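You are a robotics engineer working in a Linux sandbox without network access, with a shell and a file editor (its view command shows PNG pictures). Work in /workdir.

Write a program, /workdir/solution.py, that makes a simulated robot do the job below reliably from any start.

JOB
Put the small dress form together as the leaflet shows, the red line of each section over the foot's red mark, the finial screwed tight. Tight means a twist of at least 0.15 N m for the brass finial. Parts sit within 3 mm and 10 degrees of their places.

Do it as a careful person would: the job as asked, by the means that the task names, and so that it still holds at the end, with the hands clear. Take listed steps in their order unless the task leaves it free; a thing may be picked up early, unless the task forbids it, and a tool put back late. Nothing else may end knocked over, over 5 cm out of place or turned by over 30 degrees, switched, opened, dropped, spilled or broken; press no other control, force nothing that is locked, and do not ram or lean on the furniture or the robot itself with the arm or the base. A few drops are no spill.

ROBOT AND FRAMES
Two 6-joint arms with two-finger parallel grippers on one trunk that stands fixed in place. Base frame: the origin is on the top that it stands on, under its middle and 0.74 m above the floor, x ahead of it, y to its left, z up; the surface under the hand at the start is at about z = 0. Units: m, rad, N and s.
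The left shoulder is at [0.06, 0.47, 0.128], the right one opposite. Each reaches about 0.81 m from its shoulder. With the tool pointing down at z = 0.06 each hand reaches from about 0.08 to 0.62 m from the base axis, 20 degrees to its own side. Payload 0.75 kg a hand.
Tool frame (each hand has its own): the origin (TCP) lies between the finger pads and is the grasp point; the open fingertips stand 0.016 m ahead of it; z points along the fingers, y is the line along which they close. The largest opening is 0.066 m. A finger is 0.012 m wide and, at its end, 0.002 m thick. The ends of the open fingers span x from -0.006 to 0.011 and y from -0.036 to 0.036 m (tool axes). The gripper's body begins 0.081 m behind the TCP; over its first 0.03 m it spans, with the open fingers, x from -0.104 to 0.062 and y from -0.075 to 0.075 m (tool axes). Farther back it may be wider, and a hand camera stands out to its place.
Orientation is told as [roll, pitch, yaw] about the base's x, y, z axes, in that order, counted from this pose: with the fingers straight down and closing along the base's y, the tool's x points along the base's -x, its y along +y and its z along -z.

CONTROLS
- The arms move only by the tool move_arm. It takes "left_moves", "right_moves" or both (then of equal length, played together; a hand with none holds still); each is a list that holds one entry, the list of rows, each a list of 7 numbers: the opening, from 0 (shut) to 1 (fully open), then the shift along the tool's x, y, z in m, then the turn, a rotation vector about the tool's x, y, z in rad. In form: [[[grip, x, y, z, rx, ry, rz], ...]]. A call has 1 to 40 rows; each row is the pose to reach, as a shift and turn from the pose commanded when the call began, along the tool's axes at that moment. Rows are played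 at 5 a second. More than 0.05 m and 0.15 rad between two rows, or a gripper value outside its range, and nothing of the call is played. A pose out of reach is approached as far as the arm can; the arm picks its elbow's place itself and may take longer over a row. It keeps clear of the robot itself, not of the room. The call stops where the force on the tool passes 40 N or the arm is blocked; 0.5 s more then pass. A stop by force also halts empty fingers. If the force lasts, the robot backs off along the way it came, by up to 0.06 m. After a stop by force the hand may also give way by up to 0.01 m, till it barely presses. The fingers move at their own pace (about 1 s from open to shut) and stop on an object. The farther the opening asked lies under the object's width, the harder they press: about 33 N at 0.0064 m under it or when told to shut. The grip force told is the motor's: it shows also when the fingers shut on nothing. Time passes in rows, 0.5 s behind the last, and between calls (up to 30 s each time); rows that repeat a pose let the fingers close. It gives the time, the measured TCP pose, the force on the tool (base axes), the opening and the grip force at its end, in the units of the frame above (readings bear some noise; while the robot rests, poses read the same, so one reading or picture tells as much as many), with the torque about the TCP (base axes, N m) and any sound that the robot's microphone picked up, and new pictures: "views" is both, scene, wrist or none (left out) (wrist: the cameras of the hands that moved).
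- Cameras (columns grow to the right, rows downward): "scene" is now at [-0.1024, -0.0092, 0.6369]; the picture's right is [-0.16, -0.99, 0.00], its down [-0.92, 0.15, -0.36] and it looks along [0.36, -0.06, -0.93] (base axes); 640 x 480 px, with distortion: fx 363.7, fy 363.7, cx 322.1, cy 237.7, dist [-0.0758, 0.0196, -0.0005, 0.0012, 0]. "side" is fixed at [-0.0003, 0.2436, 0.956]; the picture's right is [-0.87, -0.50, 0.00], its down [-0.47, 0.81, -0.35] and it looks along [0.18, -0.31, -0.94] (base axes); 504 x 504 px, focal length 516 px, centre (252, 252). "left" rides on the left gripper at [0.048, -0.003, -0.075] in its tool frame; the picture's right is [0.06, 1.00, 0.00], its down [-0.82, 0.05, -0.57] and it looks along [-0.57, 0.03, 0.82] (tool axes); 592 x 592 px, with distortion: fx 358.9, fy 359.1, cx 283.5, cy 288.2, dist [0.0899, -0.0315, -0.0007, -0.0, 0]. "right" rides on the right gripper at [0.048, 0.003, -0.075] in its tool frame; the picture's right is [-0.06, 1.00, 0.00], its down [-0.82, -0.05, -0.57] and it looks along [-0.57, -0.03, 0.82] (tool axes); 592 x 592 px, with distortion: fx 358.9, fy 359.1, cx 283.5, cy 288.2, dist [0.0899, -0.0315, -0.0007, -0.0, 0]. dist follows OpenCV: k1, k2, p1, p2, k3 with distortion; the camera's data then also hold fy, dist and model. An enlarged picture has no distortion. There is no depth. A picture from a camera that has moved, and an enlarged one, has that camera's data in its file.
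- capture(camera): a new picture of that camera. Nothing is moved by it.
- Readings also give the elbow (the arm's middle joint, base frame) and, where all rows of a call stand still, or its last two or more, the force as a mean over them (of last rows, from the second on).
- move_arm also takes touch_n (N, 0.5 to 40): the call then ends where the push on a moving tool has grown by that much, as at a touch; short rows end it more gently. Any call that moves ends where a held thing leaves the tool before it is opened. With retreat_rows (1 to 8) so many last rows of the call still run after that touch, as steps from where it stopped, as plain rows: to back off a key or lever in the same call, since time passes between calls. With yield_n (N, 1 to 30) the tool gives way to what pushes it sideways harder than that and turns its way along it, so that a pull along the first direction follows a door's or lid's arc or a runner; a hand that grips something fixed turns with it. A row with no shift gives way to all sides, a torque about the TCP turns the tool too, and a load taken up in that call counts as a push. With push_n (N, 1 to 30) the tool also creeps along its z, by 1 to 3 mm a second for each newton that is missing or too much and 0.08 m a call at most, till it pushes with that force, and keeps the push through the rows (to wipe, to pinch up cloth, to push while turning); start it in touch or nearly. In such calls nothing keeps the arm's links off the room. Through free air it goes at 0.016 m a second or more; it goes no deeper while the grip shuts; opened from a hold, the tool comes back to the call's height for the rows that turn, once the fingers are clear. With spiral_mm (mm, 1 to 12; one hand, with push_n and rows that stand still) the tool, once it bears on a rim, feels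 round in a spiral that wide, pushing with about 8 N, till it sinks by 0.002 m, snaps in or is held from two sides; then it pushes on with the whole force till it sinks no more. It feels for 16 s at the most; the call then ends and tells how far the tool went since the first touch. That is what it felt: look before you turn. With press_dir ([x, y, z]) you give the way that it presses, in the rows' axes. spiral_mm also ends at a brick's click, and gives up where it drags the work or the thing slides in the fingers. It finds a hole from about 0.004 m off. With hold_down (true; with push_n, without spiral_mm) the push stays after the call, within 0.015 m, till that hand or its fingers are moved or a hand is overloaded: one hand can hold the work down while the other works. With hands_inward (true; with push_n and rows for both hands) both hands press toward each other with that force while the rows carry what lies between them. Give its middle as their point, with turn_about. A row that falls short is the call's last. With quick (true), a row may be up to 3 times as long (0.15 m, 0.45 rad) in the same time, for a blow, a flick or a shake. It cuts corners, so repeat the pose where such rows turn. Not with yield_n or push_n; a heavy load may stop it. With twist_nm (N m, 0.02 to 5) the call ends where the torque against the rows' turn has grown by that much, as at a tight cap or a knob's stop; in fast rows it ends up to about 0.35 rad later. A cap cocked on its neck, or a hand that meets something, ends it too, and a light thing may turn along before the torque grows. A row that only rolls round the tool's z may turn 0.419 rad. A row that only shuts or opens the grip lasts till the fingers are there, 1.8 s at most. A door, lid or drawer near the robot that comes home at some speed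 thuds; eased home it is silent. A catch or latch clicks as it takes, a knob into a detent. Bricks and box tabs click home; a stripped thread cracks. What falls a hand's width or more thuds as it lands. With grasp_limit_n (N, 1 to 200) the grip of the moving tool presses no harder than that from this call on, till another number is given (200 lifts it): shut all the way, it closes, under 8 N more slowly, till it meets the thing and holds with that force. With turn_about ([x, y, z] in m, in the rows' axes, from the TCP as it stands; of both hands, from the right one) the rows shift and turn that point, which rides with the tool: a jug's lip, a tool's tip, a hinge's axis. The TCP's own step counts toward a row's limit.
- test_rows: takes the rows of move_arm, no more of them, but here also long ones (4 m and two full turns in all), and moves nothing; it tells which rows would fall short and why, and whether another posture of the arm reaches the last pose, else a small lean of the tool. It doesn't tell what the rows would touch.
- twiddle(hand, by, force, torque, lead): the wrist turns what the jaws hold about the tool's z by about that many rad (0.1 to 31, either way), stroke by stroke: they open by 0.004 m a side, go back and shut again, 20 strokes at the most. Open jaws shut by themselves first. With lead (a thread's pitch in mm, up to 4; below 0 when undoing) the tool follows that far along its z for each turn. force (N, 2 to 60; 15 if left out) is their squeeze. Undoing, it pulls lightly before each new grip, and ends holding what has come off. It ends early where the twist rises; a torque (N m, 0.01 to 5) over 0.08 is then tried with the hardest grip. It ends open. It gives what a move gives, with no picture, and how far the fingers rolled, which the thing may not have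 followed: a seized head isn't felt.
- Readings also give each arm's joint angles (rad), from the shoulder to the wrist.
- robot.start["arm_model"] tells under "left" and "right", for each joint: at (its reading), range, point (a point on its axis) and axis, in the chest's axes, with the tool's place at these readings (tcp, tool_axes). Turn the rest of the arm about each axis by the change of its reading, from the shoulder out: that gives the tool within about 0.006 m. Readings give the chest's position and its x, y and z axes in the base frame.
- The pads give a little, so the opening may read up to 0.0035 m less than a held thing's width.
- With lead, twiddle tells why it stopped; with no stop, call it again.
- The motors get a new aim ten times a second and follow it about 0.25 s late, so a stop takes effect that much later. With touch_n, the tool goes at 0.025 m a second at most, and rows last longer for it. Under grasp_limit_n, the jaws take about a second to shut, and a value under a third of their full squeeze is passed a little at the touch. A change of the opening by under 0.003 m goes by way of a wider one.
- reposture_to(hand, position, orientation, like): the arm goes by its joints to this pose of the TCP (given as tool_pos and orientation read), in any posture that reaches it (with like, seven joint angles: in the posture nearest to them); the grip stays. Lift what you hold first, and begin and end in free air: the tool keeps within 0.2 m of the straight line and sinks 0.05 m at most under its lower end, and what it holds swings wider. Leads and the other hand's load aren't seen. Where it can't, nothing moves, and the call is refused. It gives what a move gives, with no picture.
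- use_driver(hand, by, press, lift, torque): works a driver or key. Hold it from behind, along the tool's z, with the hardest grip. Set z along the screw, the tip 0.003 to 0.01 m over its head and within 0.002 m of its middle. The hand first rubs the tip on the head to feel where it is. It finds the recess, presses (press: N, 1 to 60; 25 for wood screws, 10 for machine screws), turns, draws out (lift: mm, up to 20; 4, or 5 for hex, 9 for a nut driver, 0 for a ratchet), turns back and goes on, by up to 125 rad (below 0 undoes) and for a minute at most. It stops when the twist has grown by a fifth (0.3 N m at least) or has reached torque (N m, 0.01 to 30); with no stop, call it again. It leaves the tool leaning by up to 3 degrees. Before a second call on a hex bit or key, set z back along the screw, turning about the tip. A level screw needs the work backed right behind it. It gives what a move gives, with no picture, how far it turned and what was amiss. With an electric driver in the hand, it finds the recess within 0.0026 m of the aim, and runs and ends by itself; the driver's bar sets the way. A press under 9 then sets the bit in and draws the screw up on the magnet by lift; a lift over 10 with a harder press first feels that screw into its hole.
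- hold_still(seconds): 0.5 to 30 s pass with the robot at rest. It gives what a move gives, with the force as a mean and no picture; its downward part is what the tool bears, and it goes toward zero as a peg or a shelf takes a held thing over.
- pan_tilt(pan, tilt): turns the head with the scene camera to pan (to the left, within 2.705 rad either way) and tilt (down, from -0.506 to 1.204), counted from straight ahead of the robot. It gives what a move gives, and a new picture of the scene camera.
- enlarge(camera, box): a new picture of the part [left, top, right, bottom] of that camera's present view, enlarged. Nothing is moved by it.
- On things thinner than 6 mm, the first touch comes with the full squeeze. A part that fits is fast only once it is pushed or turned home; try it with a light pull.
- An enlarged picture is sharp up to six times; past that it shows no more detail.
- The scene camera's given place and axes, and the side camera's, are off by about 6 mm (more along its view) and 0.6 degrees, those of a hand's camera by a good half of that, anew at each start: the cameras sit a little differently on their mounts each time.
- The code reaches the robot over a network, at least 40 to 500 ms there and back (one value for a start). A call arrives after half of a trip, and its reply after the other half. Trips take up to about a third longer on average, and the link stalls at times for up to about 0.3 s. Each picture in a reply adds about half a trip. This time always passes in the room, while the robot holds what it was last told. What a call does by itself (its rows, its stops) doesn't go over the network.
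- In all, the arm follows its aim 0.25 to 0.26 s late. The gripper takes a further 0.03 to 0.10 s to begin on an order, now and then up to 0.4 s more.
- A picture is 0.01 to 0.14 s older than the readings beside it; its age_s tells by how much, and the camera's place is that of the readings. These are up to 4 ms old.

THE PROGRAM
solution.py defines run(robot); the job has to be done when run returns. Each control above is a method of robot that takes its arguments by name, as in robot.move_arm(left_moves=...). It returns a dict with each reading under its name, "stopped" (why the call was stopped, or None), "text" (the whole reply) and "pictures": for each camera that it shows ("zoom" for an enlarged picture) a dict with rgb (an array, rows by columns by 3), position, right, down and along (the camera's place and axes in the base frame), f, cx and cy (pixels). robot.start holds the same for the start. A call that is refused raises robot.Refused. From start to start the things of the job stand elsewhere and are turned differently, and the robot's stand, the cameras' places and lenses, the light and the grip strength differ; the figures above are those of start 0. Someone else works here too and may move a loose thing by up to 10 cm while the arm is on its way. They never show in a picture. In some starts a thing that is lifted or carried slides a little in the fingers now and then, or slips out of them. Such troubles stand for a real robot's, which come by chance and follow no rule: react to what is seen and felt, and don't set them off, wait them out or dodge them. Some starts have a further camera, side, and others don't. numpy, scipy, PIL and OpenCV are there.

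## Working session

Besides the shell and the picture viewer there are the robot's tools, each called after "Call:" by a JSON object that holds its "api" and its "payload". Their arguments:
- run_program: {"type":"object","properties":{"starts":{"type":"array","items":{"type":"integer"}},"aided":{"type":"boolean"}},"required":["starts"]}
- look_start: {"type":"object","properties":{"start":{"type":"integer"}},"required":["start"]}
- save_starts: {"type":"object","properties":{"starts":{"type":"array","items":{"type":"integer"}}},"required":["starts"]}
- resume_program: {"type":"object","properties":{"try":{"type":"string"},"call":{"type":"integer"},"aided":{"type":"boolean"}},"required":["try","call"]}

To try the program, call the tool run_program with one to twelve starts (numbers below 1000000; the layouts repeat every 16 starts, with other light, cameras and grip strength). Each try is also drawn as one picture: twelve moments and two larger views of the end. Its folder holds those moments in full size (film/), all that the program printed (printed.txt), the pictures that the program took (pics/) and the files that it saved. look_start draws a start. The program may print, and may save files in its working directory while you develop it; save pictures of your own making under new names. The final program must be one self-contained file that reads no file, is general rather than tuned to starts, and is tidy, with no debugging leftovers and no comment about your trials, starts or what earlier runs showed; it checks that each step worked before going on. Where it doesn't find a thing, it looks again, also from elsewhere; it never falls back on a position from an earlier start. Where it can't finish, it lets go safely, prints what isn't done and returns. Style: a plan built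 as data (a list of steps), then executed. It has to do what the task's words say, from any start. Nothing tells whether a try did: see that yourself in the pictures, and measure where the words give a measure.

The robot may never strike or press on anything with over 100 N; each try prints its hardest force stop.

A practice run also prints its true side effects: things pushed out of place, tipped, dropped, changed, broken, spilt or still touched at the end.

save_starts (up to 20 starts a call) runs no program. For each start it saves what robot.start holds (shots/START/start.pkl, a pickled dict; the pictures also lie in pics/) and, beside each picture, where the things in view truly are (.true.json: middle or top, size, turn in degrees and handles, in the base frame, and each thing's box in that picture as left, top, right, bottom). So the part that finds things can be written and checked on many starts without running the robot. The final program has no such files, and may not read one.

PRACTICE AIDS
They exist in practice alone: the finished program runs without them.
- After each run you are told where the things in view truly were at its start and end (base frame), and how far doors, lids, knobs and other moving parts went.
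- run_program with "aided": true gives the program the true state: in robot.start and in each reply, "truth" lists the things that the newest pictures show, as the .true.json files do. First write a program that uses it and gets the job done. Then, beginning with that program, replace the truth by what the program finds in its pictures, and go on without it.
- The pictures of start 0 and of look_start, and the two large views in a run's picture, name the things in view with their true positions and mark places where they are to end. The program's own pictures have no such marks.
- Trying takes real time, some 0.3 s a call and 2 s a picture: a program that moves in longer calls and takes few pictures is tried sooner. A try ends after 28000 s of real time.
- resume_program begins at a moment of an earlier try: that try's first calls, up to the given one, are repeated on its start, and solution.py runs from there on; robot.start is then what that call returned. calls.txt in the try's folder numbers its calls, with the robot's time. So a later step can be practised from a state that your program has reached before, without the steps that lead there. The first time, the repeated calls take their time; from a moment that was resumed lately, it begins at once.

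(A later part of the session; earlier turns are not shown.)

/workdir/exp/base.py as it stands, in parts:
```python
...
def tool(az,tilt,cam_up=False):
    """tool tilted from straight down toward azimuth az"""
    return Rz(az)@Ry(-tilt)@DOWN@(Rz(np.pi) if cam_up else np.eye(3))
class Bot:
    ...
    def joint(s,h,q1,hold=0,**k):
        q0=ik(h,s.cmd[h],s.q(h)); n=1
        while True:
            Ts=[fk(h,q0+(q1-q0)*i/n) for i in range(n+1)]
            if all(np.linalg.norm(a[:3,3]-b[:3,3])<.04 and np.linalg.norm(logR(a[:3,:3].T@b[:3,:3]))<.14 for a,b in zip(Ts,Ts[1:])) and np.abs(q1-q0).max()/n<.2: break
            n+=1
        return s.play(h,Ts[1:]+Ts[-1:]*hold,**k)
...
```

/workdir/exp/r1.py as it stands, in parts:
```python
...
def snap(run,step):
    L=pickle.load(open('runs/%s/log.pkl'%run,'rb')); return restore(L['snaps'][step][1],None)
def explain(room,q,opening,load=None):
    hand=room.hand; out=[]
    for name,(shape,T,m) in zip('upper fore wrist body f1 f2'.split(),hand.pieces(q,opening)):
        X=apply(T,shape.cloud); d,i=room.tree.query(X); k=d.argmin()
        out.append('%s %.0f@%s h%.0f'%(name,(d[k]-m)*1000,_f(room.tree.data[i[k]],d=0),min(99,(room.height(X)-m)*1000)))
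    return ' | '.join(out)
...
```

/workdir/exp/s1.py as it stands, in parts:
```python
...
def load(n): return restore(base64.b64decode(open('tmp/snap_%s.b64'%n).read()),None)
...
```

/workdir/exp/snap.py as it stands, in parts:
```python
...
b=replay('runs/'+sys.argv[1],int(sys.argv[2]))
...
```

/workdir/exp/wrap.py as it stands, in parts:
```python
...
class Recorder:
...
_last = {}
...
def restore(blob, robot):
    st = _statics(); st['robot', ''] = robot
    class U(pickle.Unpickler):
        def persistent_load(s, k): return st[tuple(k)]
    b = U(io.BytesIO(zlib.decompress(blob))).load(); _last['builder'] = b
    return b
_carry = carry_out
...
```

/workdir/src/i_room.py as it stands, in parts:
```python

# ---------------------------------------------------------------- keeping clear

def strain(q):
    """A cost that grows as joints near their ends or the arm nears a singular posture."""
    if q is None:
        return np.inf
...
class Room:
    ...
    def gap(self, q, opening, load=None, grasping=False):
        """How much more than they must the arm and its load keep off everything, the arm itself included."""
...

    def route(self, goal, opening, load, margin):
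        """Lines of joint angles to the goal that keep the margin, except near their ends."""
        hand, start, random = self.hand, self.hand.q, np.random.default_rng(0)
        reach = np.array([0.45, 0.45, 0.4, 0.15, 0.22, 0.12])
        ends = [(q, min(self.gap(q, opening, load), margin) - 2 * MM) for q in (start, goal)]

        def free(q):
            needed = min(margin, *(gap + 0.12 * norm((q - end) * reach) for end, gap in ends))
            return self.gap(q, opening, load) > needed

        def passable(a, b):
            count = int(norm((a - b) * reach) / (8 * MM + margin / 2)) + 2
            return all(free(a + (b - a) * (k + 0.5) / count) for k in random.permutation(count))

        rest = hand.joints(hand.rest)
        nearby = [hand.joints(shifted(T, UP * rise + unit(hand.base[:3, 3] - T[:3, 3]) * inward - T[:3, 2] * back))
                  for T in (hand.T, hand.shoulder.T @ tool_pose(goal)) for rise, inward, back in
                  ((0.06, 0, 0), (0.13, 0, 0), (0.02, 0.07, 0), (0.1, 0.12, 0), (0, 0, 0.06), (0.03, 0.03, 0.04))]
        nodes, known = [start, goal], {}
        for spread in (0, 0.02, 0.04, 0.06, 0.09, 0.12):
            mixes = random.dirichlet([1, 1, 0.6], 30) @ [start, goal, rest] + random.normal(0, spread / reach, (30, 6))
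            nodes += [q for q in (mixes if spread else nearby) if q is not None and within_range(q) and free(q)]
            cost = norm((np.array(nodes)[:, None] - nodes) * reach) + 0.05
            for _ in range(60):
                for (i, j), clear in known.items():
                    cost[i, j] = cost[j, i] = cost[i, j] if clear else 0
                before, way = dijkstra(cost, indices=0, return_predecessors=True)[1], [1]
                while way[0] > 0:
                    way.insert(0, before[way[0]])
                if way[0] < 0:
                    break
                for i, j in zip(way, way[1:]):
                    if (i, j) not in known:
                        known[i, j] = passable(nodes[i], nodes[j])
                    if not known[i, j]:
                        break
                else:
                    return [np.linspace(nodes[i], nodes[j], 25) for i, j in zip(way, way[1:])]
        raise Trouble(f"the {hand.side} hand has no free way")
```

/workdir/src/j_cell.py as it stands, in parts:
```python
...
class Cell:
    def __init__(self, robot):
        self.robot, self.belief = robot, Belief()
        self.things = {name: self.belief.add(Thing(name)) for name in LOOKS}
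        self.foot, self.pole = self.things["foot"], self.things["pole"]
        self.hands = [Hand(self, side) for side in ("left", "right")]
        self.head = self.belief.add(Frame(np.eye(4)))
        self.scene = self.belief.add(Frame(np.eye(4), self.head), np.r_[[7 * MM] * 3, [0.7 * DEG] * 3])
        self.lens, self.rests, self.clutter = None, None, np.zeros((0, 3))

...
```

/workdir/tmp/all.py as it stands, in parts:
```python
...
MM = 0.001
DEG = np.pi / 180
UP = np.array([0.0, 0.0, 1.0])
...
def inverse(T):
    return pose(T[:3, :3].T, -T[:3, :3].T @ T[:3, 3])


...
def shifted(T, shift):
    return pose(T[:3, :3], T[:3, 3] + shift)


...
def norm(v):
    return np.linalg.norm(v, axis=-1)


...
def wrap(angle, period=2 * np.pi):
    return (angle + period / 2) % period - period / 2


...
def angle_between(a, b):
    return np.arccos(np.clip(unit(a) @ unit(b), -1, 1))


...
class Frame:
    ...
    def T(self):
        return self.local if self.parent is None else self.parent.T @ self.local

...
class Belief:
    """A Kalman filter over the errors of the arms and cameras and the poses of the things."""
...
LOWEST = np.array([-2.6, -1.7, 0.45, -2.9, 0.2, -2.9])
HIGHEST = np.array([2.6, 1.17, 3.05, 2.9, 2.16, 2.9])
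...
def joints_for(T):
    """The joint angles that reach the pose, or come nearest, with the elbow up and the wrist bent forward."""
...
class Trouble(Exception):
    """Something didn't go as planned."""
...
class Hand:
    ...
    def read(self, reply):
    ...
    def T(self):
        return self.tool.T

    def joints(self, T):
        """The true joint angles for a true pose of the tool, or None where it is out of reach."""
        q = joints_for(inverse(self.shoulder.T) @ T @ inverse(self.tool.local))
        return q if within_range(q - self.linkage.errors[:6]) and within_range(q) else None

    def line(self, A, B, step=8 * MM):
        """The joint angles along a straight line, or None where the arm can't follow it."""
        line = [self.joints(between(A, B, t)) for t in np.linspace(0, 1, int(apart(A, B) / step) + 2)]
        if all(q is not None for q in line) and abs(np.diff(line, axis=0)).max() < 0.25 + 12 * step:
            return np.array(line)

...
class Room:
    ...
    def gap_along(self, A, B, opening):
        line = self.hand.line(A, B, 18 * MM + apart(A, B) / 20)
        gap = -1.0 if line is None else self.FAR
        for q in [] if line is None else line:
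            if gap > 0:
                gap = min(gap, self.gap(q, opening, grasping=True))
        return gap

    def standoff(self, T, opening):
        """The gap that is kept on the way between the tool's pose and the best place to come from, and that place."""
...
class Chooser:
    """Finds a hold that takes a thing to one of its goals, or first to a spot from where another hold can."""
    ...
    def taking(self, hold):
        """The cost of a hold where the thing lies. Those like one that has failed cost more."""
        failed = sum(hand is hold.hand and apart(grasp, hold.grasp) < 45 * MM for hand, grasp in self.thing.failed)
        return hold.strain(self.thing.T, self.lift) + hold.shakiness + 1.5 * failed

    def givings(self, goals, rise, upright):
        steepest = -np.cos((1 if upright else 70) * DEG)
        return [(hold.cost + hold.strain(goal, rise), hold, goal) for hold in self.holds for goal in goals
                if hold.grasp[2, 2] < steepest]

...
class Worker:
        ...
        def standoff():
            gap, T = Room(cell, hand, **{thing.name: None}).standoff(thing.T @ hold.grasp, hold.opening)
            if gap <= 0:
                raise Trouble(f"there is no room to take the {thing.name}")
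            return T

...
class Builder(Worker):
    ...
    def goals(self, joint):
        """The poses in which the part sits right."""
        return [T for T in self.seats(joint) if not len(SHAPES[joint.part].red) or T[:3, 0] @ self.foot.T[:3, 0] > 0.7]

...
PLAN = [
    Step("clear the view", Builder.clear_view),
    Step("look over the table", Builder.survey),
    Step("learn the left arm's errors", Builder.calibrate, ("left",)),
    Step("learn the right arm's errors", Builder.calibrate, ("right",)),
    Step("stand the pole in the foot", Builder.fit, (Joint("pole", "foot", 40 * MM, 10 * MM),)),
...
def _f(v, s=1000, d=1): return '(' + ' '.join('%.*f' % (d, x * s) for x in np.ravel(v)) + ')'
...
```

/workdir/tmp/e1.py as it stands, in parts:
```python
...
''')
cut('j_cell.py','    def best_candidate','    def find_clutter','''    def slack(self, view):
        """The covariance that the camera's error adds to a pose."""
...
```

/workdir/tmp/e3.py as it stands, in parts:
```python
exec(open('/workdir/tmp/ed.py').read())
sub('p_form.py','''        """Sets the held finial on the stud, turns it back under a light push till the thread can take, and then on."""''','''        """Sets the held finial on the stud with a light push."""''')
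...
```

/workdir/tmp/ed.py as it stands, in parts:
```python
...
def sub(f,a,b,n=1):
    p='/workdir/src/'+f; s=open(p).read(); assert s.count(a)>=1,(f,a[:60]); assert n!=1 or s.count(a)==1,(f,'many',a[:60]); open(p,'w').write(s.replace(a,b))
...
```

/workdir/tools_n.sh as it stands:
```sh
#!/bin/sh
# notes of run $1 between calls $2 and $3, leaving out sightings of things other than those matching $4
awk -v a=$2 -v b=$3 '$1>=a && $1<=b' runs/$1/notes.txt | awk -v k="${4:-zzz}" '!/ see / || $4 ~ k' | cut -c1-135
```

```bash
cd /workdir && cp -r src old/src_ctx5 && cat tmp/ed.py && python - <<'E'
exec(open('/workdir/tmp/ed.py').read())
s=open('src/i_room.py').read()
i=s.index('    def route(')
s=s[:i]+'''    def route(self, goal, opening, load, margin):
        """Lines of joint angles to the goal that keep the margin, or at need half of it, except near their ends."""
        hand, random = self.hand, np.random.default_rng()
        ends = [(q, self.gap(q, opening, load) - 2 * MM) for q in (hand.q, goal)]

        def free(q):
            needed = min(margin, *(gap + 5 * margin * norm((q - end) * LEVERS) for end, gap in ends))
            return self.gap(q, opening, load) > needed

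        def steps(a, b):
            return np.linspace(a, b, int(norm((a - b) * LEVERS) / (6 * MM + margin / 2)) + 2)[1:]

        def grow(tree, target):
            """Extends the nearest branch toward the target while that is free, and returns it."""
            branch = tree[norm(([branch[-1] for branch in tree] - target) * LEVERS).argmin()]
            for q in itertools.takewhile(free, steps(branch[-1], target)):
                branch = [*branch, q]
                tree.append(branch)
            return branch

        trees, beacons = ([[hand.q]], [[goal]]), np.array([hand.q, goal, hand.joints(hand.rest)])
        for trial in range(500):
            side, spread = trial % 2, min(0.004 * trial, 0.12) * random.random() / LEVERS
            around = (random.dirichlet([1, 1, 0.6]) @ beacons if random.random() < 0.4
                      else trees[side][random.integers(len(trees[side]))][-1])
            one = grow(trees[side], np.clip(around + random.normal(0, spread), LOWEST + 0.1, HIGHEST - 0.1)
                       if trial else goal)
            other = grow(trees[1 - side], one[-1])
            if np.allclose(one[-1], other[-1]):
                way, lines = (one + other[-2::-1])[::1 - 2 * side], []
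                while len(way) > 1:
                    last = next(k for k in range(len(way) - 1, 0, -1)
                                if k == 1 or all(map(free, random.permutation(steps(way[0], way[k])))))
                    lines, way = [*lines, np.linspace(way[0], way[last], 25)], way[last:]
                return lines
            margin *= 0.9986
        raise Trouble(f"the {hand.side} hand has no free way")
'''
s=s.replace('''# ---------------------------------------------------------------- keeping clear
''','''# ---------------------------------------------------------------- keeping clear

LEVERS = np.array([0.45, 0.45, 0.4, 0.15, 0.22, 0.12])  # about how far each joint moves the hand, in m a rad

''')
open('src/i_room.py','w').write(s)
E
export LC_ALL=C OMP_NUM_THREADS=1; sed -i "s/print('    line gaps'.*/pass/" exp/r1.py; for i in 1 2 3; do python exp/r1.py | grep -E "ok|FAIL" | tr '\n' ' '; echo; done
```

```text
import re
def sub(f,a,b,n=1):
    p='/workdir/src/'+f; s=open(p).read(); assert s.count(a)>=1,(f,a[:60]); assert n!=1 or s.count(a)==1,(f,'many',a[:60]); open(p,'w').write(s.replace(a,b))
def cut(f,a,b,new):
    """replace from the start of a up to (not including) b; b=None: to the end"""
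    p='/workdir/src/'+f; s=open(p).read(); i=s.index(a); j=len(s) if b is None else s.index(b,i); open(p,'w').write(s[:i]+new+s[j:])
    ok 2 2.6s 0.02673066414511048     ok 2 0.7s 0.01980577184028819     ok 2 1.5s 0.0327155133543496     ok 3 6.8s 0.02041848512484343     ok 1 0.4s 0.021880613750079277     ok 1 0.2s 0.019633421178106618 
    ok 2 1.1s 0.02673066414511048     ok 2 1.0s 0.01980577184028819     ok 2 1.0s 0.0327155133543496     ok 2 2.4s 0.02041848512484343     ok 1 0.3s 0.021880613750079277     ok 1 0.2s 0.019633421178106618 
    ok 3 3.8s 0.02673066414511048     ok 2 1.2s 0.01980577184028819     ok 3 1.8s 0.0327155133543496     ok 3 3.4s 0.02041848512484343     ok 1 0.4s 0.021880613750079277     ok 1 0.2s 0.019633421178106618 
```

```bash
cd /workdir && python - <<'E'
exec(open('/workdir/tmp/ed.py').read())
sub('i_room.py','''        hand, random = self.hand, np.random.default_rng()
''','''        hand, random, share = self.hand, self.cell.random, 1.0
''')
sub('i_room.py','''            needed = min(margin, *(gap + 5 * margin * norm((q - end) * LEVERS) for end, gap in ends))
            return self.gap(q, opening, load) > needed
''','''            needed = min(margin, *(gap + 0.12 * norm((q - end) * LEVERS) for end, gap in ends))
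            return self.gap(q, opening, load) > min(needed, share * needed)
''')
sub('i_room.py','(6 * MM + margin / 2)','(6 * MM + share * margin / 2)')
sub('i_room.py','            margin *= 0.9986\n','            share = max(0.5, share - 0.002)\n')
sub('j_cell.py','self.robot, self.belief = robot, Belief()','self.robot, self.belief, self.random = robot, Belief(), np.random.default_rng(0)')
sub('../exp/wrap.py',"b = U(io.BytesIO(zlib.decompress(blob))).load(); _last['builder'] = b","b = U(io.BytesIO(zlib.decompress(blob))).load(); _last['builder'] = b\n    b.cell.__dict__.setdefault('random', np.random.default_rng(0))")
E
cat exp/snap.py; cat mkres.sh; export LC_ALL=C OMP_NUM_THREADS=1; (OLD=runs/016_start34 python exp/snap.py 016_start34 417 > tmp/snap34.log 2>&1 &) ; cat runs/016_start38/printed.txt; ./tools_n.sh 016_start38 60 140 | head -120
```

```text
# usage: snap.py RUN CALL  -> tmp/snap.b64 (by replay)
exec(open('exp/replay.py').read())
b=replay('runs/'+sys.argv[1],int(sys.argv[2]))
open('tmp/snap_%s_%s.b64'%(sys.argv[1],sys.argv[2]),'w').write(base64.b64encode(snapshot(b)).decode())
print('\n'.join(_LOG['lines'][-8:]))
#!/bin/sh
# usage: mkres.sh snap.b64 exp.py  : builds a solution that restores the snapshot and calls experiment(builder)
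export LC_ALL=C
{ cat src/*.py exp/wrap.py; echo "_SNAP = '$(cat $1)'"; cat $2; cat <<'E2'

def _run(robot):
    experiment(restore(base64.b64decode(_SNAP), robot))
E2
} > solution.py
python -m py_compile solution.py
Trying to slide on the hip section: neither hand can bring the hip to its place.
Trying to slide on the hip section: neither hand can bring the hip to its place.
Trying to slide on the hip section: neither hand can bring the hip to its place.
Trying to slide on the hip section: neither hand can bring the hip to its place.
Trying to slide on the hip section: neither hand can bring the hip to its place.
Trying to slide on the hip section: neither hand can bring the hip to its place.
Trying to slide on the hip section: neither hand can bring the hip to its place.
Not done: slide on the hip section; slide on the waist section; slide on the bust section; slide on the neck piece; slide on the neck plate; bring the top of the pole within reach; screw the finial on.
calls 110 real 541s cpu 73s troubles 7
 62   move right 1 to (161 9 174) err (-0.7 -0.8 -1.7)(-0.2 0.1 -0.1) F (0 -1 -2)
 63   move right 1 to (160 9 176) err (-1.2 -0.6 -0.6)(-0.3 0.2 0.3) F (-1 -2 -1)
 64   move right 1 to (161 10 177) err (-0.6 -0.4 0.6)(0.1 0.0 0.2) F (0 -1 -1)
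 65   move right 1 to (161 11 155) err (0.1 0.5 2.6)(0.1 -0.2 0.1) F (1 -1 -1)
 65 LINE_UP right pole 384s
 66   height pole (0.9 0.0 12.6)(-0.2 -0.3 0.1)
 67   move right 1 to (161 11 145) err (0.0 0.5 3.4)(-0.1 -0.2 0.1) F (1 -0 -0)
 68   move right 1 to (162 10 144) err (0.5 0.1 2.4)(0.1 0.2 -0.3) F (1 0 2)
 68 LET_GO right foot 393s
 69   grip right 66.0 -> 65.6
 70   move right 1 to (212 -2 166) err (0.4 -0.4 1.2)(0.3 -0.1 -0.2) F (-0 0 0)
 70 CHECK_SEAT right pole 398s
 72   move right 1 to (330 -470 278) err (0.0 -0.2 0.2)(0.1 0.0 -0.0) F (1 -1 1)
 73   height pole (0.2 0.1 1.8)(0.1 -0.6 0.1)
 73 FIT column 411s
 73 CHECK_TABLE 411s
 75 FETCH column 415s
 75  choose column right angle 56 (-1.7 2.9 21.2) direct
 75 PICK  column  417s
 75 APPROACH  column 417s
 76   grip right 50.0 -> 49.6
 77   move right 2 to (68 -166 61) err (0.5 -1.3 0.7)(-0.3 -0.1 0.3) F (-1 0 0)
 79   move right 1 to (111 -148 29) err (0.2 0.5 -0.4)(0.2 -0.1 -0.1) F (-0 -0 0)
 80   grip right 0.0 -> 30.7
 81   move right 1 to (111 -148 67) err (0.7 0.6 -1.9)(-0.4 0.0 0.1) F (-2 1 -0)
 82 SLIDE_ON right column 442s
 82 BRING_OVER right column  442s
 83   move right 2 to (154 9 323) err (-1.7 0.8 0.6)(0.1 0.0 0.2) F (-0 0 -1)
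 83 LINE_UP right column 456s
 86   move right 1 to (157 8 311) err (1.0 -0.5 0.1)(0.2 -0.2 -0.0) F (-0 1 1)
 86 LINE_UP right column 465s
 88   move right 1 to (157 9 306) err (0.4 0.0 -0.9)(-0.2 0.1 -0.2) F (2 1 -0)
 89   move right 1 to (156 8 285) err (-0.5 -0.6 2.0)(0.0 -0.0 0.2) F (-1 1 0)
 89 LINE_UP right column 474s
 90   height column (-1.0 0.0 220.2)(-0.2 -0.1 0.8)
 91   move right 1 to (157 9 65) err (0.5 1.0 1.1)(0.5 0.0 -0.0) F (-1 -0 -0)
 91 LET_GO right pole 487s
 92   grip right 66.0 -> 65.9
 93   move right 1 to (171 -35 94) err (0.5 0.1 -1.2)(0.0 -0.0 0.1) F (-0 0 0)
 93 CHECK_SEAT right column 491s
 95   move right 1 to (329 -470 278) err (-1.1 -0.3 -0.2)(-0.1 -0.1 -0.3) F (-1 -0 -2)
 96   height column (0.2 0.1 0.0)(0.0 0.4 1.0)
 96 FIT hip 502s
 96 CHECK_TABLE 502s
 98 FETCH hip 505s
 98 TROUBLE neither hand can bring the hip to its place
 98 RECOVER 506s
 98 FIT hip 506s
 98 CHECK_TABLE 506s
100 FETCH hip 511s
100 TROUBLE neither hand can bring the hip to its place
100 RECOVER 511s
100 FIT hip 511s
100 CHECK_TABLE 511s
102 FETCH hip 517s
102 TROUBLE neither hand can bring the hip to its place
102 RECOVER 519s
102 FIT hip 519s
102 CHECK_TABLE 519s
104 FETCH hip 524s
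104 TROUBLE neither hand can bring the hip to its place
104 RECOVER 525s
104 FIT hip 525s
104 CHECK_TABLE 525s
106 FETCH hip 529s
106 TROUBLE neither hand can bring the hip to its place
106 RECOVER 531s
106 FIT hip 531s
106 CHECK_TABLE 531s
108 FETCH hip 535s
108 TROUBLE neither hand can bring the hip to its place
108 RECOVER 535s
108 FIT hip 535s
108 CHECK_TABLE 535s
110 FETCH hip 540s
110 TROUBLE neither hand can bring the hip to its place
110 RECOVER 541s
```

```bash
cd /workdir && cat > exp/r2.py <<'E'
exec(open('exp/r1.py').read().split("if __name__")[0])
b=snap('016_start38',6); joint=PLAN[6].arguments[0]; thing=b.things['hip']
print('foot',_f(b.foot.T[:3,3]),'front',_f(-b.foot.T[:3,1],1,2))
ch=Chooser(b.cell,thing)
for cost,hold,goal in sorted(ch.givings(b.goals(joint),joint.rise,False),key=lambda o:o[0]):
    if cost<np.inf and hold.shakiness==0:
        room=ch.rooms[hold.hand]; tool=goal@hold.grasp
        print(hold.hand.side,_f(tool[:3,2],1,2),'cost %.1f'%cost,'along %.1f'%(1000*room.gap_along(tool,shifted(tool,UP*joint.rise),hold.width)),'standoff %.1f'%(1000*room.standoff(tool,hold.opening)[0]), 'line',hold.hand.line(tool,shifted(tool,UP*joint.rise)) is not None)
        print('      ',explain(room,hold.hand.joints(tool),hold.width))
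print([ (hold.hand.side,_f((goal@hold.grasp)[:3,2],1,2),joints_for(inverse(hold.hand.shoulder.T)@goal@hold.grasp).round(2),joints_for(inverse(hold.hand.shoulder.T)@shifted(goal,UP*joint.rise)@hold.grasp).round(2)) for cost,hold,goal in ch.givings(b.goals(joint),joint.rise,False) if cost==np.inf and hold.shakiness==0 and hold.grasp[2,2]>-0.8])
E
export LC_ALL=C OMP_NUM_THREADS=1; python exp/r2.py | sed 's/), (/\n/g'
```

```text
foot (156.7 10.5 -0.0) front (0.21 0.98 -0.00)
left (0.81 -0.16 -0.56) cost 0.1 along -10.1 standoff -4.9 line True
       upper 32@(58 416 153) h99 | fore -10@(-21 23 213) h99 | wrist -8@(-36 29 202) h99 | body 15@(151 13 251) h99 | f1 15@(158 -5 78) h99 | f2 13@(164 25 78) h99
left (0.87 -0.17 -0.47) cost 0.1 along -9.3 standoff -4.5 line True
       upper 31@(58 416 153) h99 | fore -9@(-50 29 190) h99 | wrist -8@(-20 6 207) h99 | body 18@(9 17 92) h99 | f1 16@(158 -5 78) h99 | f2 14@(164 25 78) h99
left (0.69 -0.14 -0.71) cost 0.3 along -6.5 standoff -3.2 line True
       upper 34@(58 416 153) h99 | fore -1@(-21 29 213) h99 | wrist -6@(-26 29 231) h99 | body -5@(152 5 249) h99 | f1 14@(156 -5 78) h99 | f2 12@(161 26 78) h99
left (0.49 -0.10 -0.87) cost 0.7 along -5.2 standoff -2.6 line True
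       upper 35@(58 416 153) h99 | fore 46@(-27 17 236) h99 | wrist 24@(152 15 231) h99 | body -5@(157 6 271) h99 | f1 14@(153 -5 78) h99 | f2 11@(159 27 78) h99
right (0.87 -0.17 -0.47) cost 1.4 along -11.0 standoff -5.4 line True
       upper 19@(55 -416 152) h99 | fore -11@(-18 -23 202) h99 | wrist -7@(-30 29 179) h99 | body 18@(9 17 92) h99 | f1 16@(158 -5 78) h99 | f2 14@(164 25 78) h99
left (0.49 -0.10 -0.87) cost 1.7 along -4.8 standoff -2.3 line True
       upper 35@(58 416 153) h99 | fore 46@(-27 17 236) h99 | wrist 24@(152 15 231) h99 | body -5@(159 4 221) h99 | f1 12@(161 26 78) h99 | f2 14@(156 -5 78) h99
left (0.69 -0.14 -0.71) cost 1.8 along -6.5 standoff -3.2 line True
       upper 34@(58 416 153) h99 | fore -1@(-21 29 213) h99 | wrist -6@(-26 29 231) h99 | body -4@(-1 29 109) h99 | f1 13@(164 25 78) h99 | f2 15@(156 -5 78) h99
left (0.25 -0.05 -0.97) cost 1.8 along -9.6 standoff -4.7 line True
       upper 35@(58 416 153) h99 | fore 4@(150 6 269) h99 | wrist -10@(152 5 239) h99 | body -5@(152 5 202) h99 | f1 14@(151 -4 78) h99 | f2 12@(156 27 78) h99
left (0.81 -0.16 -0.56) cost 2.0 along -10.1 standoff -4.9 line True
       upper 32@(58 416 153) h99 | fore -10@(-21 23 213) h99 | wrist -8@(-36 29 202) h99 | body -4@(0 29 80) h66 | f1 15@(164 25 78) h99 | f2 17@(158 -5 78) h99
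left (0.25 -0.05 -0.97) cost 2.3 along -9.6 standoff -4.7 line True
       upper 35@(58 416 153) h99 | fore 4@(150 6 269) h99 | wrist -10@(152 5 239) h99 | body -5@(152 5 202) h99 | f1 12@(159 27 78) h99 | f2 14@(153 -5 78) h99
[('left', '(-0.69 0.14 -0.71)', array([-1.12,  0.75,  1.03, -0.62,  1.85,  2.19]), array([-1.13,  0.81,  0.2 , -0.98,  2.4 ,  1.55])
'right', '(-0.69 0.14 -0.71)', array([ 1.09,  0.64,  1.22,  0.74,  1.55, -1.97]), array([ 1.1 ,  0.79,  0.2 ,  0.94,  2.16, -1.3 ])
'left', '(-0.81 0.16 -0.56)', array([-1.09,  0.84,  0.95, -0.77,  1.97,  2.18]), array([-1.09,  0.86,  0.2 , -1.22,  2.39,  1.43])
'right', '(-0.81 0.16 -0.56)', array([ 1.05,  0.7 ,  1.21,  0.9 ,  1.63, -2.04]), array([ 1.05,  0.84,  0.2 ,  1.15,  2.11, -1.25])
'left', '(-0.87 0.17 -0.47)', array([-1.07,  0.9 ,  0.91, -0.85,  2.03,  2.16]), array([-1.07,  0.89,  0.2 , -1.34,  2.37,  1.37])
'right', '(-0.87 0.17 -0.47)', array([ 1.03,  0.74,  1.21,  0.98,  1.67, -2.07]), array([ 1.03,  0.74,  0.45,  1.19,  2.04, -1.37])
'right', '(0.69 -0.14 -0.71)', array([ 1.66,  0.64,  1.23, -0.75,  1.55, -1.16]), array([ 1.66,  0.79,  0.2 , -0.96,  2.16, -1.85])
'right', '(0.81 -0.16 -0.56)', array([ 1.7 ,  0.71,  1.22, -0.91,  1.63, -1.1 ]), array([ 1.7 ,  0.84,  0.2 , -1.16,  2.11, -1.89])
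'right', '(0.69 -0.14 -0.71)', array([ 1.66,  0.64,  1.23, -0.75,  1.55,  1.98]), array([ 1.66,  0.79,  0.2 , -0.96,  2.16,  1.3 ])
'right', '(0.81 -0.16 -0.56)', array([ 1.7 ,  0.71,  1.22, -0.91,  1.63,  2.04]), array([ 1.7 ,  0.84,  0.2 , -1.16,  2.11,  1.25])
'left', '(-0.69 0.14 -0.71)', array([-1.12,  0.75,  1.03, -0.62,  1.85, -0.95]), array([-1.13,  0.81,  0.2 , -0.98,  2.4 , -1.59])
'right', '(-0.69 0.14 -0.71)', array([1.09, 0.64, 1.22, 0.74, 1.55, 1.17]), array([1.1 , 0.79, 0.2 , 0.94, 2.16, 1.84])
'left', '(-0.81 0.16 -0.56)', array([-1.09,  0.84,  0.95, -0.77,  1.97, -0.97]), array([-1.09,  0.86,  0.2 , -1.22,  2.39, -1.71])
'right', '(-0.81 0.16 -0.56)', array([1.05, 0.7 , 1.21, 0.9 , 1.63, 1.1 ]), array([1.05, 0.84, 0.2 , 1.15, 2.11, 1.89]))]
```

```bash
cd /workdir && cat tmp/snap34.log; grep -n "FIT plate" runs/016_start45/notes.txt | head -2; n=$(grep "FIT plate" runs/016_start45/notes.txt | head -1 | awk '{print $1}'); ./tools_n.sh 016_start45 $n $((n+26)) plate; for s in 32 33 34 35 40 41 42 44 45; do echo $s; grep -E "  push " runs/016_start$s/notes.txt; done; cat exp/kin.py
```

```text
525:234 FIT plate 955s
611:275 FIT plate 1382s
234   height neck (0.2 -0.1 0.2)(-0.3 0.8 -0.8)
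234 FIT plate 955s
234 CHECK_TABLE 955s
236    see scene plate True 0.77 n62 d0.4 (-0.0 0.0 -0.0)(0.0 -0.0 0.0)
236 FETCH plate 959s
236  choose NONE
236 MAKE_ROOM plate 963s
236 PUSH plate  963s
236 CHOOSE_PUSH plate  963s
236   push left (14.7 346.0 15.8) (0.6 0.4 -0.7) (93.6 -16.5 0.0)
237   grip left 0.0 -> 0.0
238   move left 1 to (-17 323 54) err (0.6 -0.4 -0.4)(0.0 -0.3 -0.0) F (1 0 -1)
239    see hand plate True 0.73 n40 d0.8 (0.3 -0.3 0.3)(-0.0 0.0 -0.0)
240   move left 1 to (15 346 17) err (0.3 -0.1 0.6)(0.2 0.0 -0.0) F (-1 0 -1)
241   move left 1 to (115 329 16) err (-1.0 1.0 -0.3)(-0.3 0.2 -0.2) F (1 1 -0)
242   move left 1 to (117 328 15) err (-0.6 -0.4 -1.1)(0.1 0.1 -0.1) F (-1 -1 -1)
243   move left 1 to (89 312 43) err (0.3 -0.1 0.3)(-0.1 0.2 -0.1) F (0 -1 0)
244    see hand plate None 0.00 n0 d5.1 (-1.2 -17.6 -4.4)(-0.0 -0.0 -0.0)
245   move left 1 to (332 469 277) err (1.9 -0.7 -0.5)(0.1 0.1 -0.1) F (0 -0 -0)
246   grip left 66.0 -> 65.9
247    see scene plate True 0.85 n197 d5.0 first 0.05 (-25.5 28.4 0.0)(0.0 -0.0 28.2)
247    see scene plate True 0.85 n198 d0.5 (-0.0 -0.0 0.0)(0.0 -0.0 0.2)
247 CHECK_TABLE 1024s
249    see scene plate True 0.67 n55 d0.5 (-0.1 0.0 -0.0)(0.0 0.0 0.2)
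249  choose NONE
249 MAKE_ROOM plate 1033s
249 PUSH plate  1033s
249 CHOOSE_PUSH plate  1033s
249   push left (88.9 341.8 15.8) (0.3 0.6 -0.7) (75.2 27.4 0.0)
250   grip left 0.0 -> 0.0
251   move left 1 to (72 307 55) err (-0.5 0.0 0.5)(0.1 -0.1 -0.1) F (-0 -1 1)
252    see hand plate True 0.49 n24 d0.6 (0.2 -0.2 0.1)(-0.0 -0.0 -0.0)
253   move left 1 to (89 342 16) err (0.4 0.4 -0.1)(0.1 -0.0 0.1) F (-1 1 1)
254   move left 1 to (171 371 17) err (-0.4 -0.4 0.7)(-0.5 -0.0 0.0) F (-0 1 0)
255   move left 1 to (172 372 16) err (0.1 0.3 -0.3)(0.1 0.1 0.2) F (-0 -1 -0)
256   move left 1 to (156 345 43) err (0.1 0.0 -0.4)(-0.1 0.2 -0.3) F (0 -1 -2)
257    see hand plate None 0.00 n0 d5.1 (6.9 -15.1 -4.8)(0.0 -0.0 0.0)
258   move left 1 to (331 470 279) err (0.9 -0.4 0.7)(-0.2 0.0 0.0) F (1 0 1)
259   grip left 66.0 -> 65.9
260    see scene plate True 0.89 n184 d5.0 first 0.05 (-24.6 16.3 0.0)(0.0 -0.0 27.1)
260    see scene plate True 0.89 n177 d0.6 (-0.0 -0.0 0.0)(0.0 -0.0 0.3)
260 CHECK_TABLE 1093s
32
311   push left (196.9 37.1 15.9) (-0.5 -0.5 -0.7) (-15.3 -12.9 0.0)
33
149   push left (124.6 347.6 20.3) (-0.6 0.3 -0.7) (-75.2 -27.4 0.0)
34
301   push right (282.7 -27.0 16.0) (-0.5 0.5 -0.7) (-22.5 26.8 0.0)
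35
274   push right (202.9 -44.5 15.7) (-0.5 0.5 -0.7) (-19.3 23.0 0.0)
40
102   push left (19.2 345.2 20.3) (0.6 0.3 -0.7) (75.2 -27.4 0.0)
41
257   push right (237.4 -61.8 15.8) (-0.4 0.6 -0.7) (-20.0 34.6 0.0)
270   push right (193.5 -59.5 20.6) (-0.7 0.0 -0.7) (-15.0 0.0 0.0)
296   push right (178.1 -56.9 20.6) (-0.7 0.1 -0.7) (-14.8 2.6 0.0)
311   push right (160.5 -59.9 21.0) (-0.7 0.2 -0.7) (-14.1 5.1 0.0)
324   push right (136.3 -68.5 21.0) (-0.5 0.5 -0.7) (-9.6 11.5 0.0)
42
344   push left (297.9 22.1 15.8) (-0.4 -0.6 -0.7) (-15.0 -26.0 0.0)
44
341   push left (287.6 19.8 15.8) (-0.5 -0.5 -0.7) (-19.3 -23.0 0.0)
45
236   push left (14.7 346.0 15.8) (0.6 0.4 -0.7) (93.6 -16.5 0.0)
249   push left (88.9 341.8 15.8) (0.3 0.6 -0.7) (75.2 27.4 0.0)
262   push left (158.3 372.4 15.9) (-0.2 0.7 -0.7) (32.5 56.3 0.0)
# planner on the true layouts, without a robot
exec(open('exp/dev.py').read())
class Fake:
    class Refused(Exception): pass
    def __init__(s,k): s.start=pickle.load(open(f'shots/{k%16}/start.pkl','rb'))
def teleport(h,T):
    h.linkage.read=h.joints(T); h.linkage.nudge(0)
def make(k):
    c=Cell(Fake(k)); L=layout(k)
    for n,t in c.things.items():
        c.belief.put(t,shifted(true_pose(n,L[n]),UP*(.006 if 3<L[n]['tilt']<30 else 0))); t.found=True
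    c.rests=inverse(c.things['pole board'].T)@c.pole.T
    for h in c.hands: teleport(h,h.rest)
    return c
SEATS=dict(column=34,hip=70,waist=120,bust=162,neck=233,plate=253,finial=262)
def goals_of(c,n):
    if n=='pole': return [c.foot.T@pose(about_z(k*np.pi/2),UP*.01) for k in range(4)],.055
    ks=range(1 if n in('hip','waist','bust') else 4)
    return [c.pole.T@pose(about_z(k*np.pi/2),UP*SEATS[n]*MM) for k in ks],.2723-SEATS[n]*MM+(.012 if n=='finial' else .022)
def desc(h): return '%s a%d'%(h.hand.side[0],np.round(np.degrees(np.arccos(-h.grasp[2,2]))*np.sign(-h.grasp[2,0]+1e-9)))
if __name__=='__main__':
  for k in range(int(sys.argv[1]),int(sys.argv[2])):
    c=make(k); out=[]
    for n in ['pole',*SEATS]:
        if n=='finial':
            h=min(c.hands,key=lambda h:norm((h.base-c.pole.T)[:2,3])); d=(h.base-c.pole.T)[:3,3]*[1,1,0]; d=unit(d)*max(0,norm(d)-.45)
            for m in ['foot','pole',*SEATS][:-1]: c.belief.put(c.things[m],shifted(c.things[m].T,d))
        t=c.things[n]; t0=time.time(); goals,rise=goals_of(c,n); s=n[:3]+':'
        try:
            for it in range(4):
                ch=Chooser(c,t); hold,S=ch.choose(goals,rise,n=='finial',(3.5,5,7,99)[it])
                if hold is None:
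                    w=Worker.__new__(Worker); w.cell,w.hands=c,c.hands; R=[]; w.push=lambda t,g:R.append(w.choose_push(t,g)); w.make_room(t); s+='PUSH%s(%d,%d) '%(R[0][0].side[0],*R[0][2][:2]*1000); c.belief.put(t,shifted(t.T,R[0][2])); continue
                s+=desc(hold)+' '
                if S is None: break
                s+='>(%d,%d) '%tuple(S[:2,3]*1000); c.belief.put(t,S)
        except Trouble as e: s+='X'+str(e)[17:22]+' '
        c.belief.put(t,goals[0]); out.append(s+'%.0fs'%(time.time()-t0))
    print(k,' | '.join(out),flush=True)
```

View /workdir/runs/016_start45/film.png

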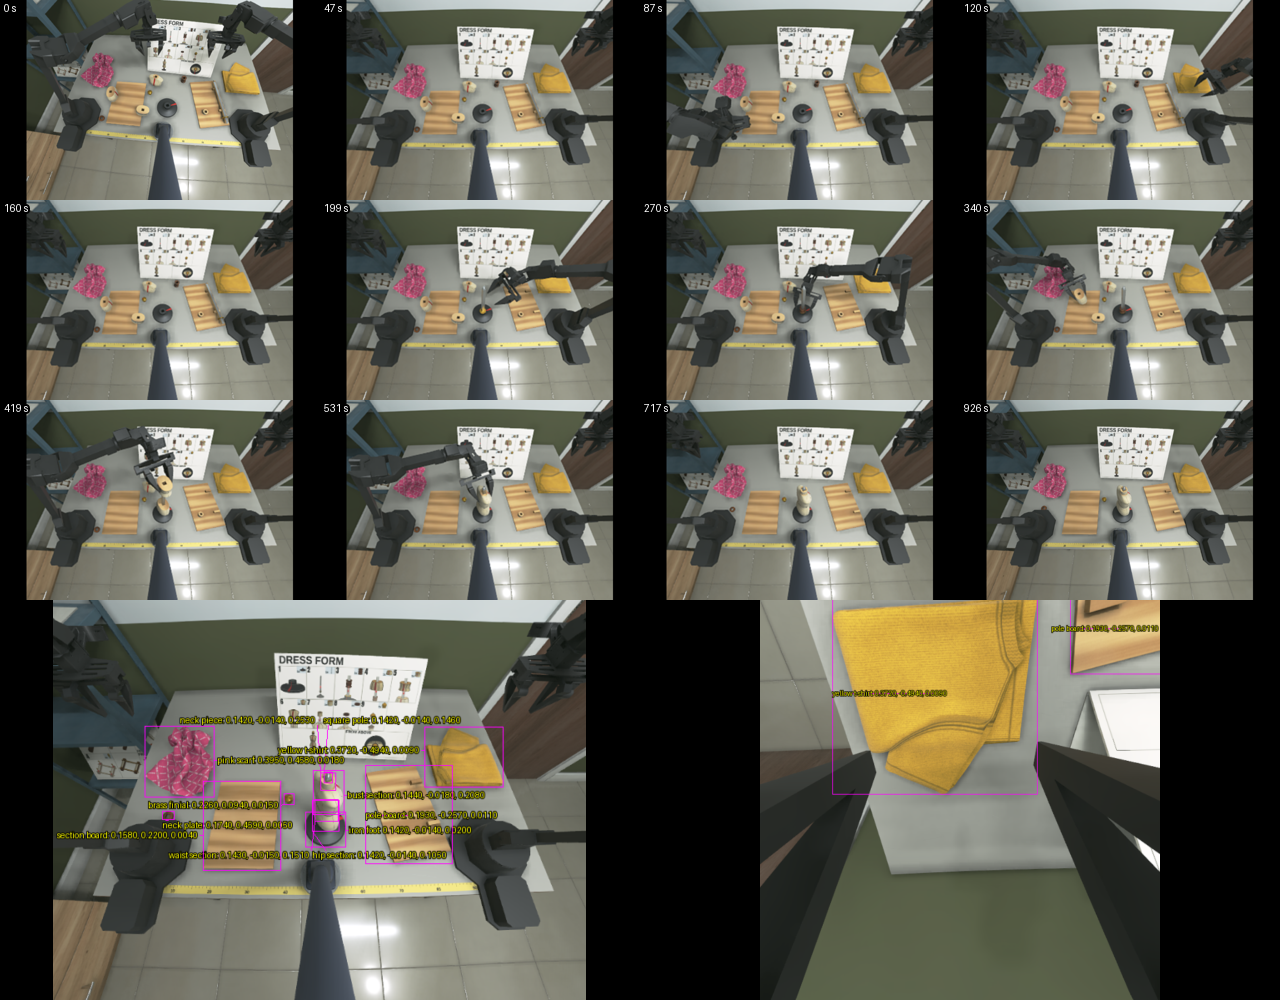

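```bash
cd /workdir && cat > exp/r3.py <<'E'
exec(open('exp/r1.py').read().split("if __name__")[0])
for run,step in (('016_start45',10),('016_start33',7),('016_start40',6)):
    b=snap(run,step); joint=PLAN[step].arguments[0]; thing=b.things[joint.part]
    print(run,thing.name,_f(thing.middle),'tilt %.0f'%(angle_between(thing.T[:3,2],UP)/DEG),'x',_f(thing.T[:3,0],1,2))
    ch=Chooser(b.cell,thing); out=[]
    for hold in ch.holds:
        c=ch.taking(hold)
        if c<np.inf:
            room=ch.rooms[hold.hand]; tool=thing.T@hold.grasp
            out.append((min(room.gap_along(tool,shifted(tool,UP*.04),hold.width),room.standoff(tool,hold.opening)[0]), room.gap(hold.hand.joints(tool),hold.opening,grasping=True),c,hold,tool))
    for g,g0,c,hold,tool in sorted(out,key=lambda o:-o[1])[:5]:
        print('  ',hold.hand.side,_f(tool[:3,2],1,2),'cost %.1f gap %.1f at %.1f'%(c,g*1000,g0*1000),hold.hand.joints(tool).round(2))
        print('      ',explain(ch.rooms[hold.hand],hold.hand.joints(tool),hold.opening))
E
export LC_ALL=C OMP_NUM_THREADS=1; python exp/r3.py; cat tmp/snap34.log; ls exp
```

```text
016_start45 plate (47.5 348.3 4.5) tilt 0 x (-0.10 0.99 0.00)
   left (0.08 0.50 -0.86) cost 0.0 gap -1.4 at -1.2 [-1.67 -0.04  2.54  0.03  1.17  0.04]
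       upper 50@(29 504 153) h99 | fore 122@(35 366 90) h99 | wrist 73@(31 366 90) h99 | body 19@(31 366 90) h40 | f1 -1@(24 365 15) h-0 | f2 4@(76 363 11) h-0
   left (0.11 0.70 -0.71) cost 0.0 gap -1.5 at -1.6 [-1.68  0.18  2.41  0.04  1.34  0.03]
       upper 46@(25 436 153) h99 | fore 137@(-5 29 150) h99 | wrist 91@(31 366 90) h99 | body 34@(31 366 90) h-0 | f1 -1@(24 365 11) h-0 | f2 4@(76 363 11) h-0
   left (-0.05 0.50 -0.86) cost 0.0 gap -1.2 at -1.8 [-1.55 -0.04  2.54 -0.05  1.17 -0.05]
       upper 50@(26 500 153) h99 | fore 122@(67 365 90) h99 | wrist 72@(80 365 90) h99 | body 19@(67 365 90) h40 | f1 5@(24 365 11) h-0 | f2 -1@(76 364 15) h-0
   left (0.31 0.39 -0.87) cost 0.1 gap -2.8 at -1.9 [-1.9  -0.07  2.58  0.19  1.14  0.23]
       upper 49@(38 512 153) h99 | fore 111@(7 371 90) h99 | wrist 59@(3 373 90) h99 | body 10@(-13 382 90) h47 | f1 -1@(20 366 19) h-0 | f2 19@(76 363 7) h-0
   left (-0.25 0.66 -0.71) cost 0.0 gap -3.3 at -2.3 [-1.39  0.17  2.43 -0.14  1.32 -0.1 ]
       upper 46@(36 432 153) h99 | fore 132@(99 368 90) h99 | wrist 81@(95 367 90) h57 | body 30@(67 365 90) h-0 | f1 12@(20 366 11) h-0 | f2 -1@(76 364 31) h-0
016_start33 waist (151.4 92.7 29.3) tilt 0 x (0.99 -0.15 0.00)
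   left (0.00 0.01 -1.00) cost 0.0 gap 38.0 at 38.0 [-1.33  0.29  1.87 -0.    0.98 -1.18]
       upper 41@(71 423 153) h99 | fore 122@(180 -69 239) h99 | wrist 86@(180 -38 125) h99 | body 46@(178 -34 105) h99 | f1 58@(180 -33 105) h14 | f2 85@(225 63 6) h7
   left (0.00 0.01 -1.00) cost 0.8 gap 38.0 at 38.0 [-1.33  0.28  1.86 -0.    1.   -1.18]
       upper 42@(71 427 153) h99 | fore 122@(180 -69 246) h99 | wrist 89@(180 -40 128) h99 | body 47@(178 -35 110) h99 | f1 59@(180 -34 110) h21 | f2 87@(225 63 6) h14
   left (0.00 0.01 -1.00) cost 1.6 gap 38.0 at 38.0 [-1.33  0.26  1.85 -0.    1.03 -1.18]
       upper 43@(44 424 153) h99 | fore 122@(180 -69 259) h99 | wrist 93@(180 -40 129) h99 | body 49@(178 -36 115) h99 | f1 61@(180 -34 110) h31 | f2 89@(225 63 6) h24
   left (0.26 -0.03 -0.97) cost 0.1 gap 38.0 at 38.0 [-1.46  0.26  1.95  0.33  0.89 -1.51]
       upper 43@(62 427 153) h99 | fore 93@(-20 29 207) h99 | wrist 81@(-21 29 213) h99 | body 56@(42 42 58) h99 | f1 58@(42 42 58) h12 | f2 83@(225 63 6) h5
   left (0.26 -0.03 -0.97) cost 0.9 gap 38.0 at 38.0 [-1.46  0.24  1.94  0.32  0.91 -1.5 ]
       upper 44@(62 427 153) h99 | fore 94@(-18 29 202) h99 | wrist 82@(-23 29 219) h99 | body 60@(42 42 58) h99 | f1 60@(42 42 58) h19 | f2 85@(225 63 6) h12
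016_start40 hip (77.3 332.1 25.0) tilt 0 x (0.95 -0.31 -0.00)
   left (-0.67 0.22 -0.71) cost 0.8 gap -2.8 at -2.8 [-0.88  0.05  2.52 -0.4   1.29 -0.3 ]
       upper 49@(103 465 153) h99 | fore 73@(198 221 79) h99 | wrist 33@(188 221 75) h99 | body 4@(144 392 90) h13 | f1 41@(164 217 59) h13 | f2 -1@(84 364 15) h13
   left (-0.25 0.08 -0.97) cost 0.9 gap -3.0 at -2.9 [-1.18 -0.36  2.69 -0.23  1.    2.42]
       upper 37@(45 517 153) h99 | fore 99@(81 420 151) h99 | wrist 59@(118 378 92) h99 | body 8@(138 395 92) h99 | f1 -1@(95 366 19) h12 | f2 58@(59 363 15) h12
   left (-0.25 0.08 -0.97) cost 0.1 gap -3.4 at -2.9 [-1.18 -0.34  2.7  -0.24  0.96  2.43]
       upper 38@(45 517 153) h99 | fore 95@(81 420 151) h99 | wrist 52@(118 378 92) h99 | body 2@(141 389 90) h99 | f1 -1@(84 364 19) h5 | f2 58@(59 363 11) h5
   left (-0.67 0.22 -0.71) cost 0.0 gap -2.8 at -2.9 [-0.88  0.07  2.53 -0.41  1.26 -0.3 ]
       upper 49@(102 461 153) h99 | fore 68@(198 221 79) h99 | wrist 31@(186 222 72) h99 | body -1@(143 391 90) h7 | f1 42@(164 217 59) h7 | f2 -1@(91 366 54) h7
   left (-0.25 0.08 -0.97) cost 0.1 gap -3.4 at -3.0 [-1.18 -0.34  2.7  -0.24  0.96 -0.71]
       upper 38@(45 517 153) h99 | fore 95@(81 420 151) h99 | wrist 52@(118 378 92) h99 | body 2@(141 389 90) h99 | f1 57@(54 363 11) h6 | f2 -1@(82 365 78) h6
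an.py
base.py
cal1.py
cal2.py
cal3.py
cal4.py
dev.py
e1.py
e2.py
e3.py
e4.py
k2.py
k3.py
k4.py
kin.py
l.py
r1.py
r2.py
r3.py
replay.py
s1.py
s2.py
s3.py
s4.py
s5.py
s6.py
s7.py
shapes0.py
snap.py
t1.py
t2.py
t3.py
t4.py
t5.py
t6.py
wrap.py
x_keep.py
x_screw1.py
x_screw2.py
x_screw3.py
```

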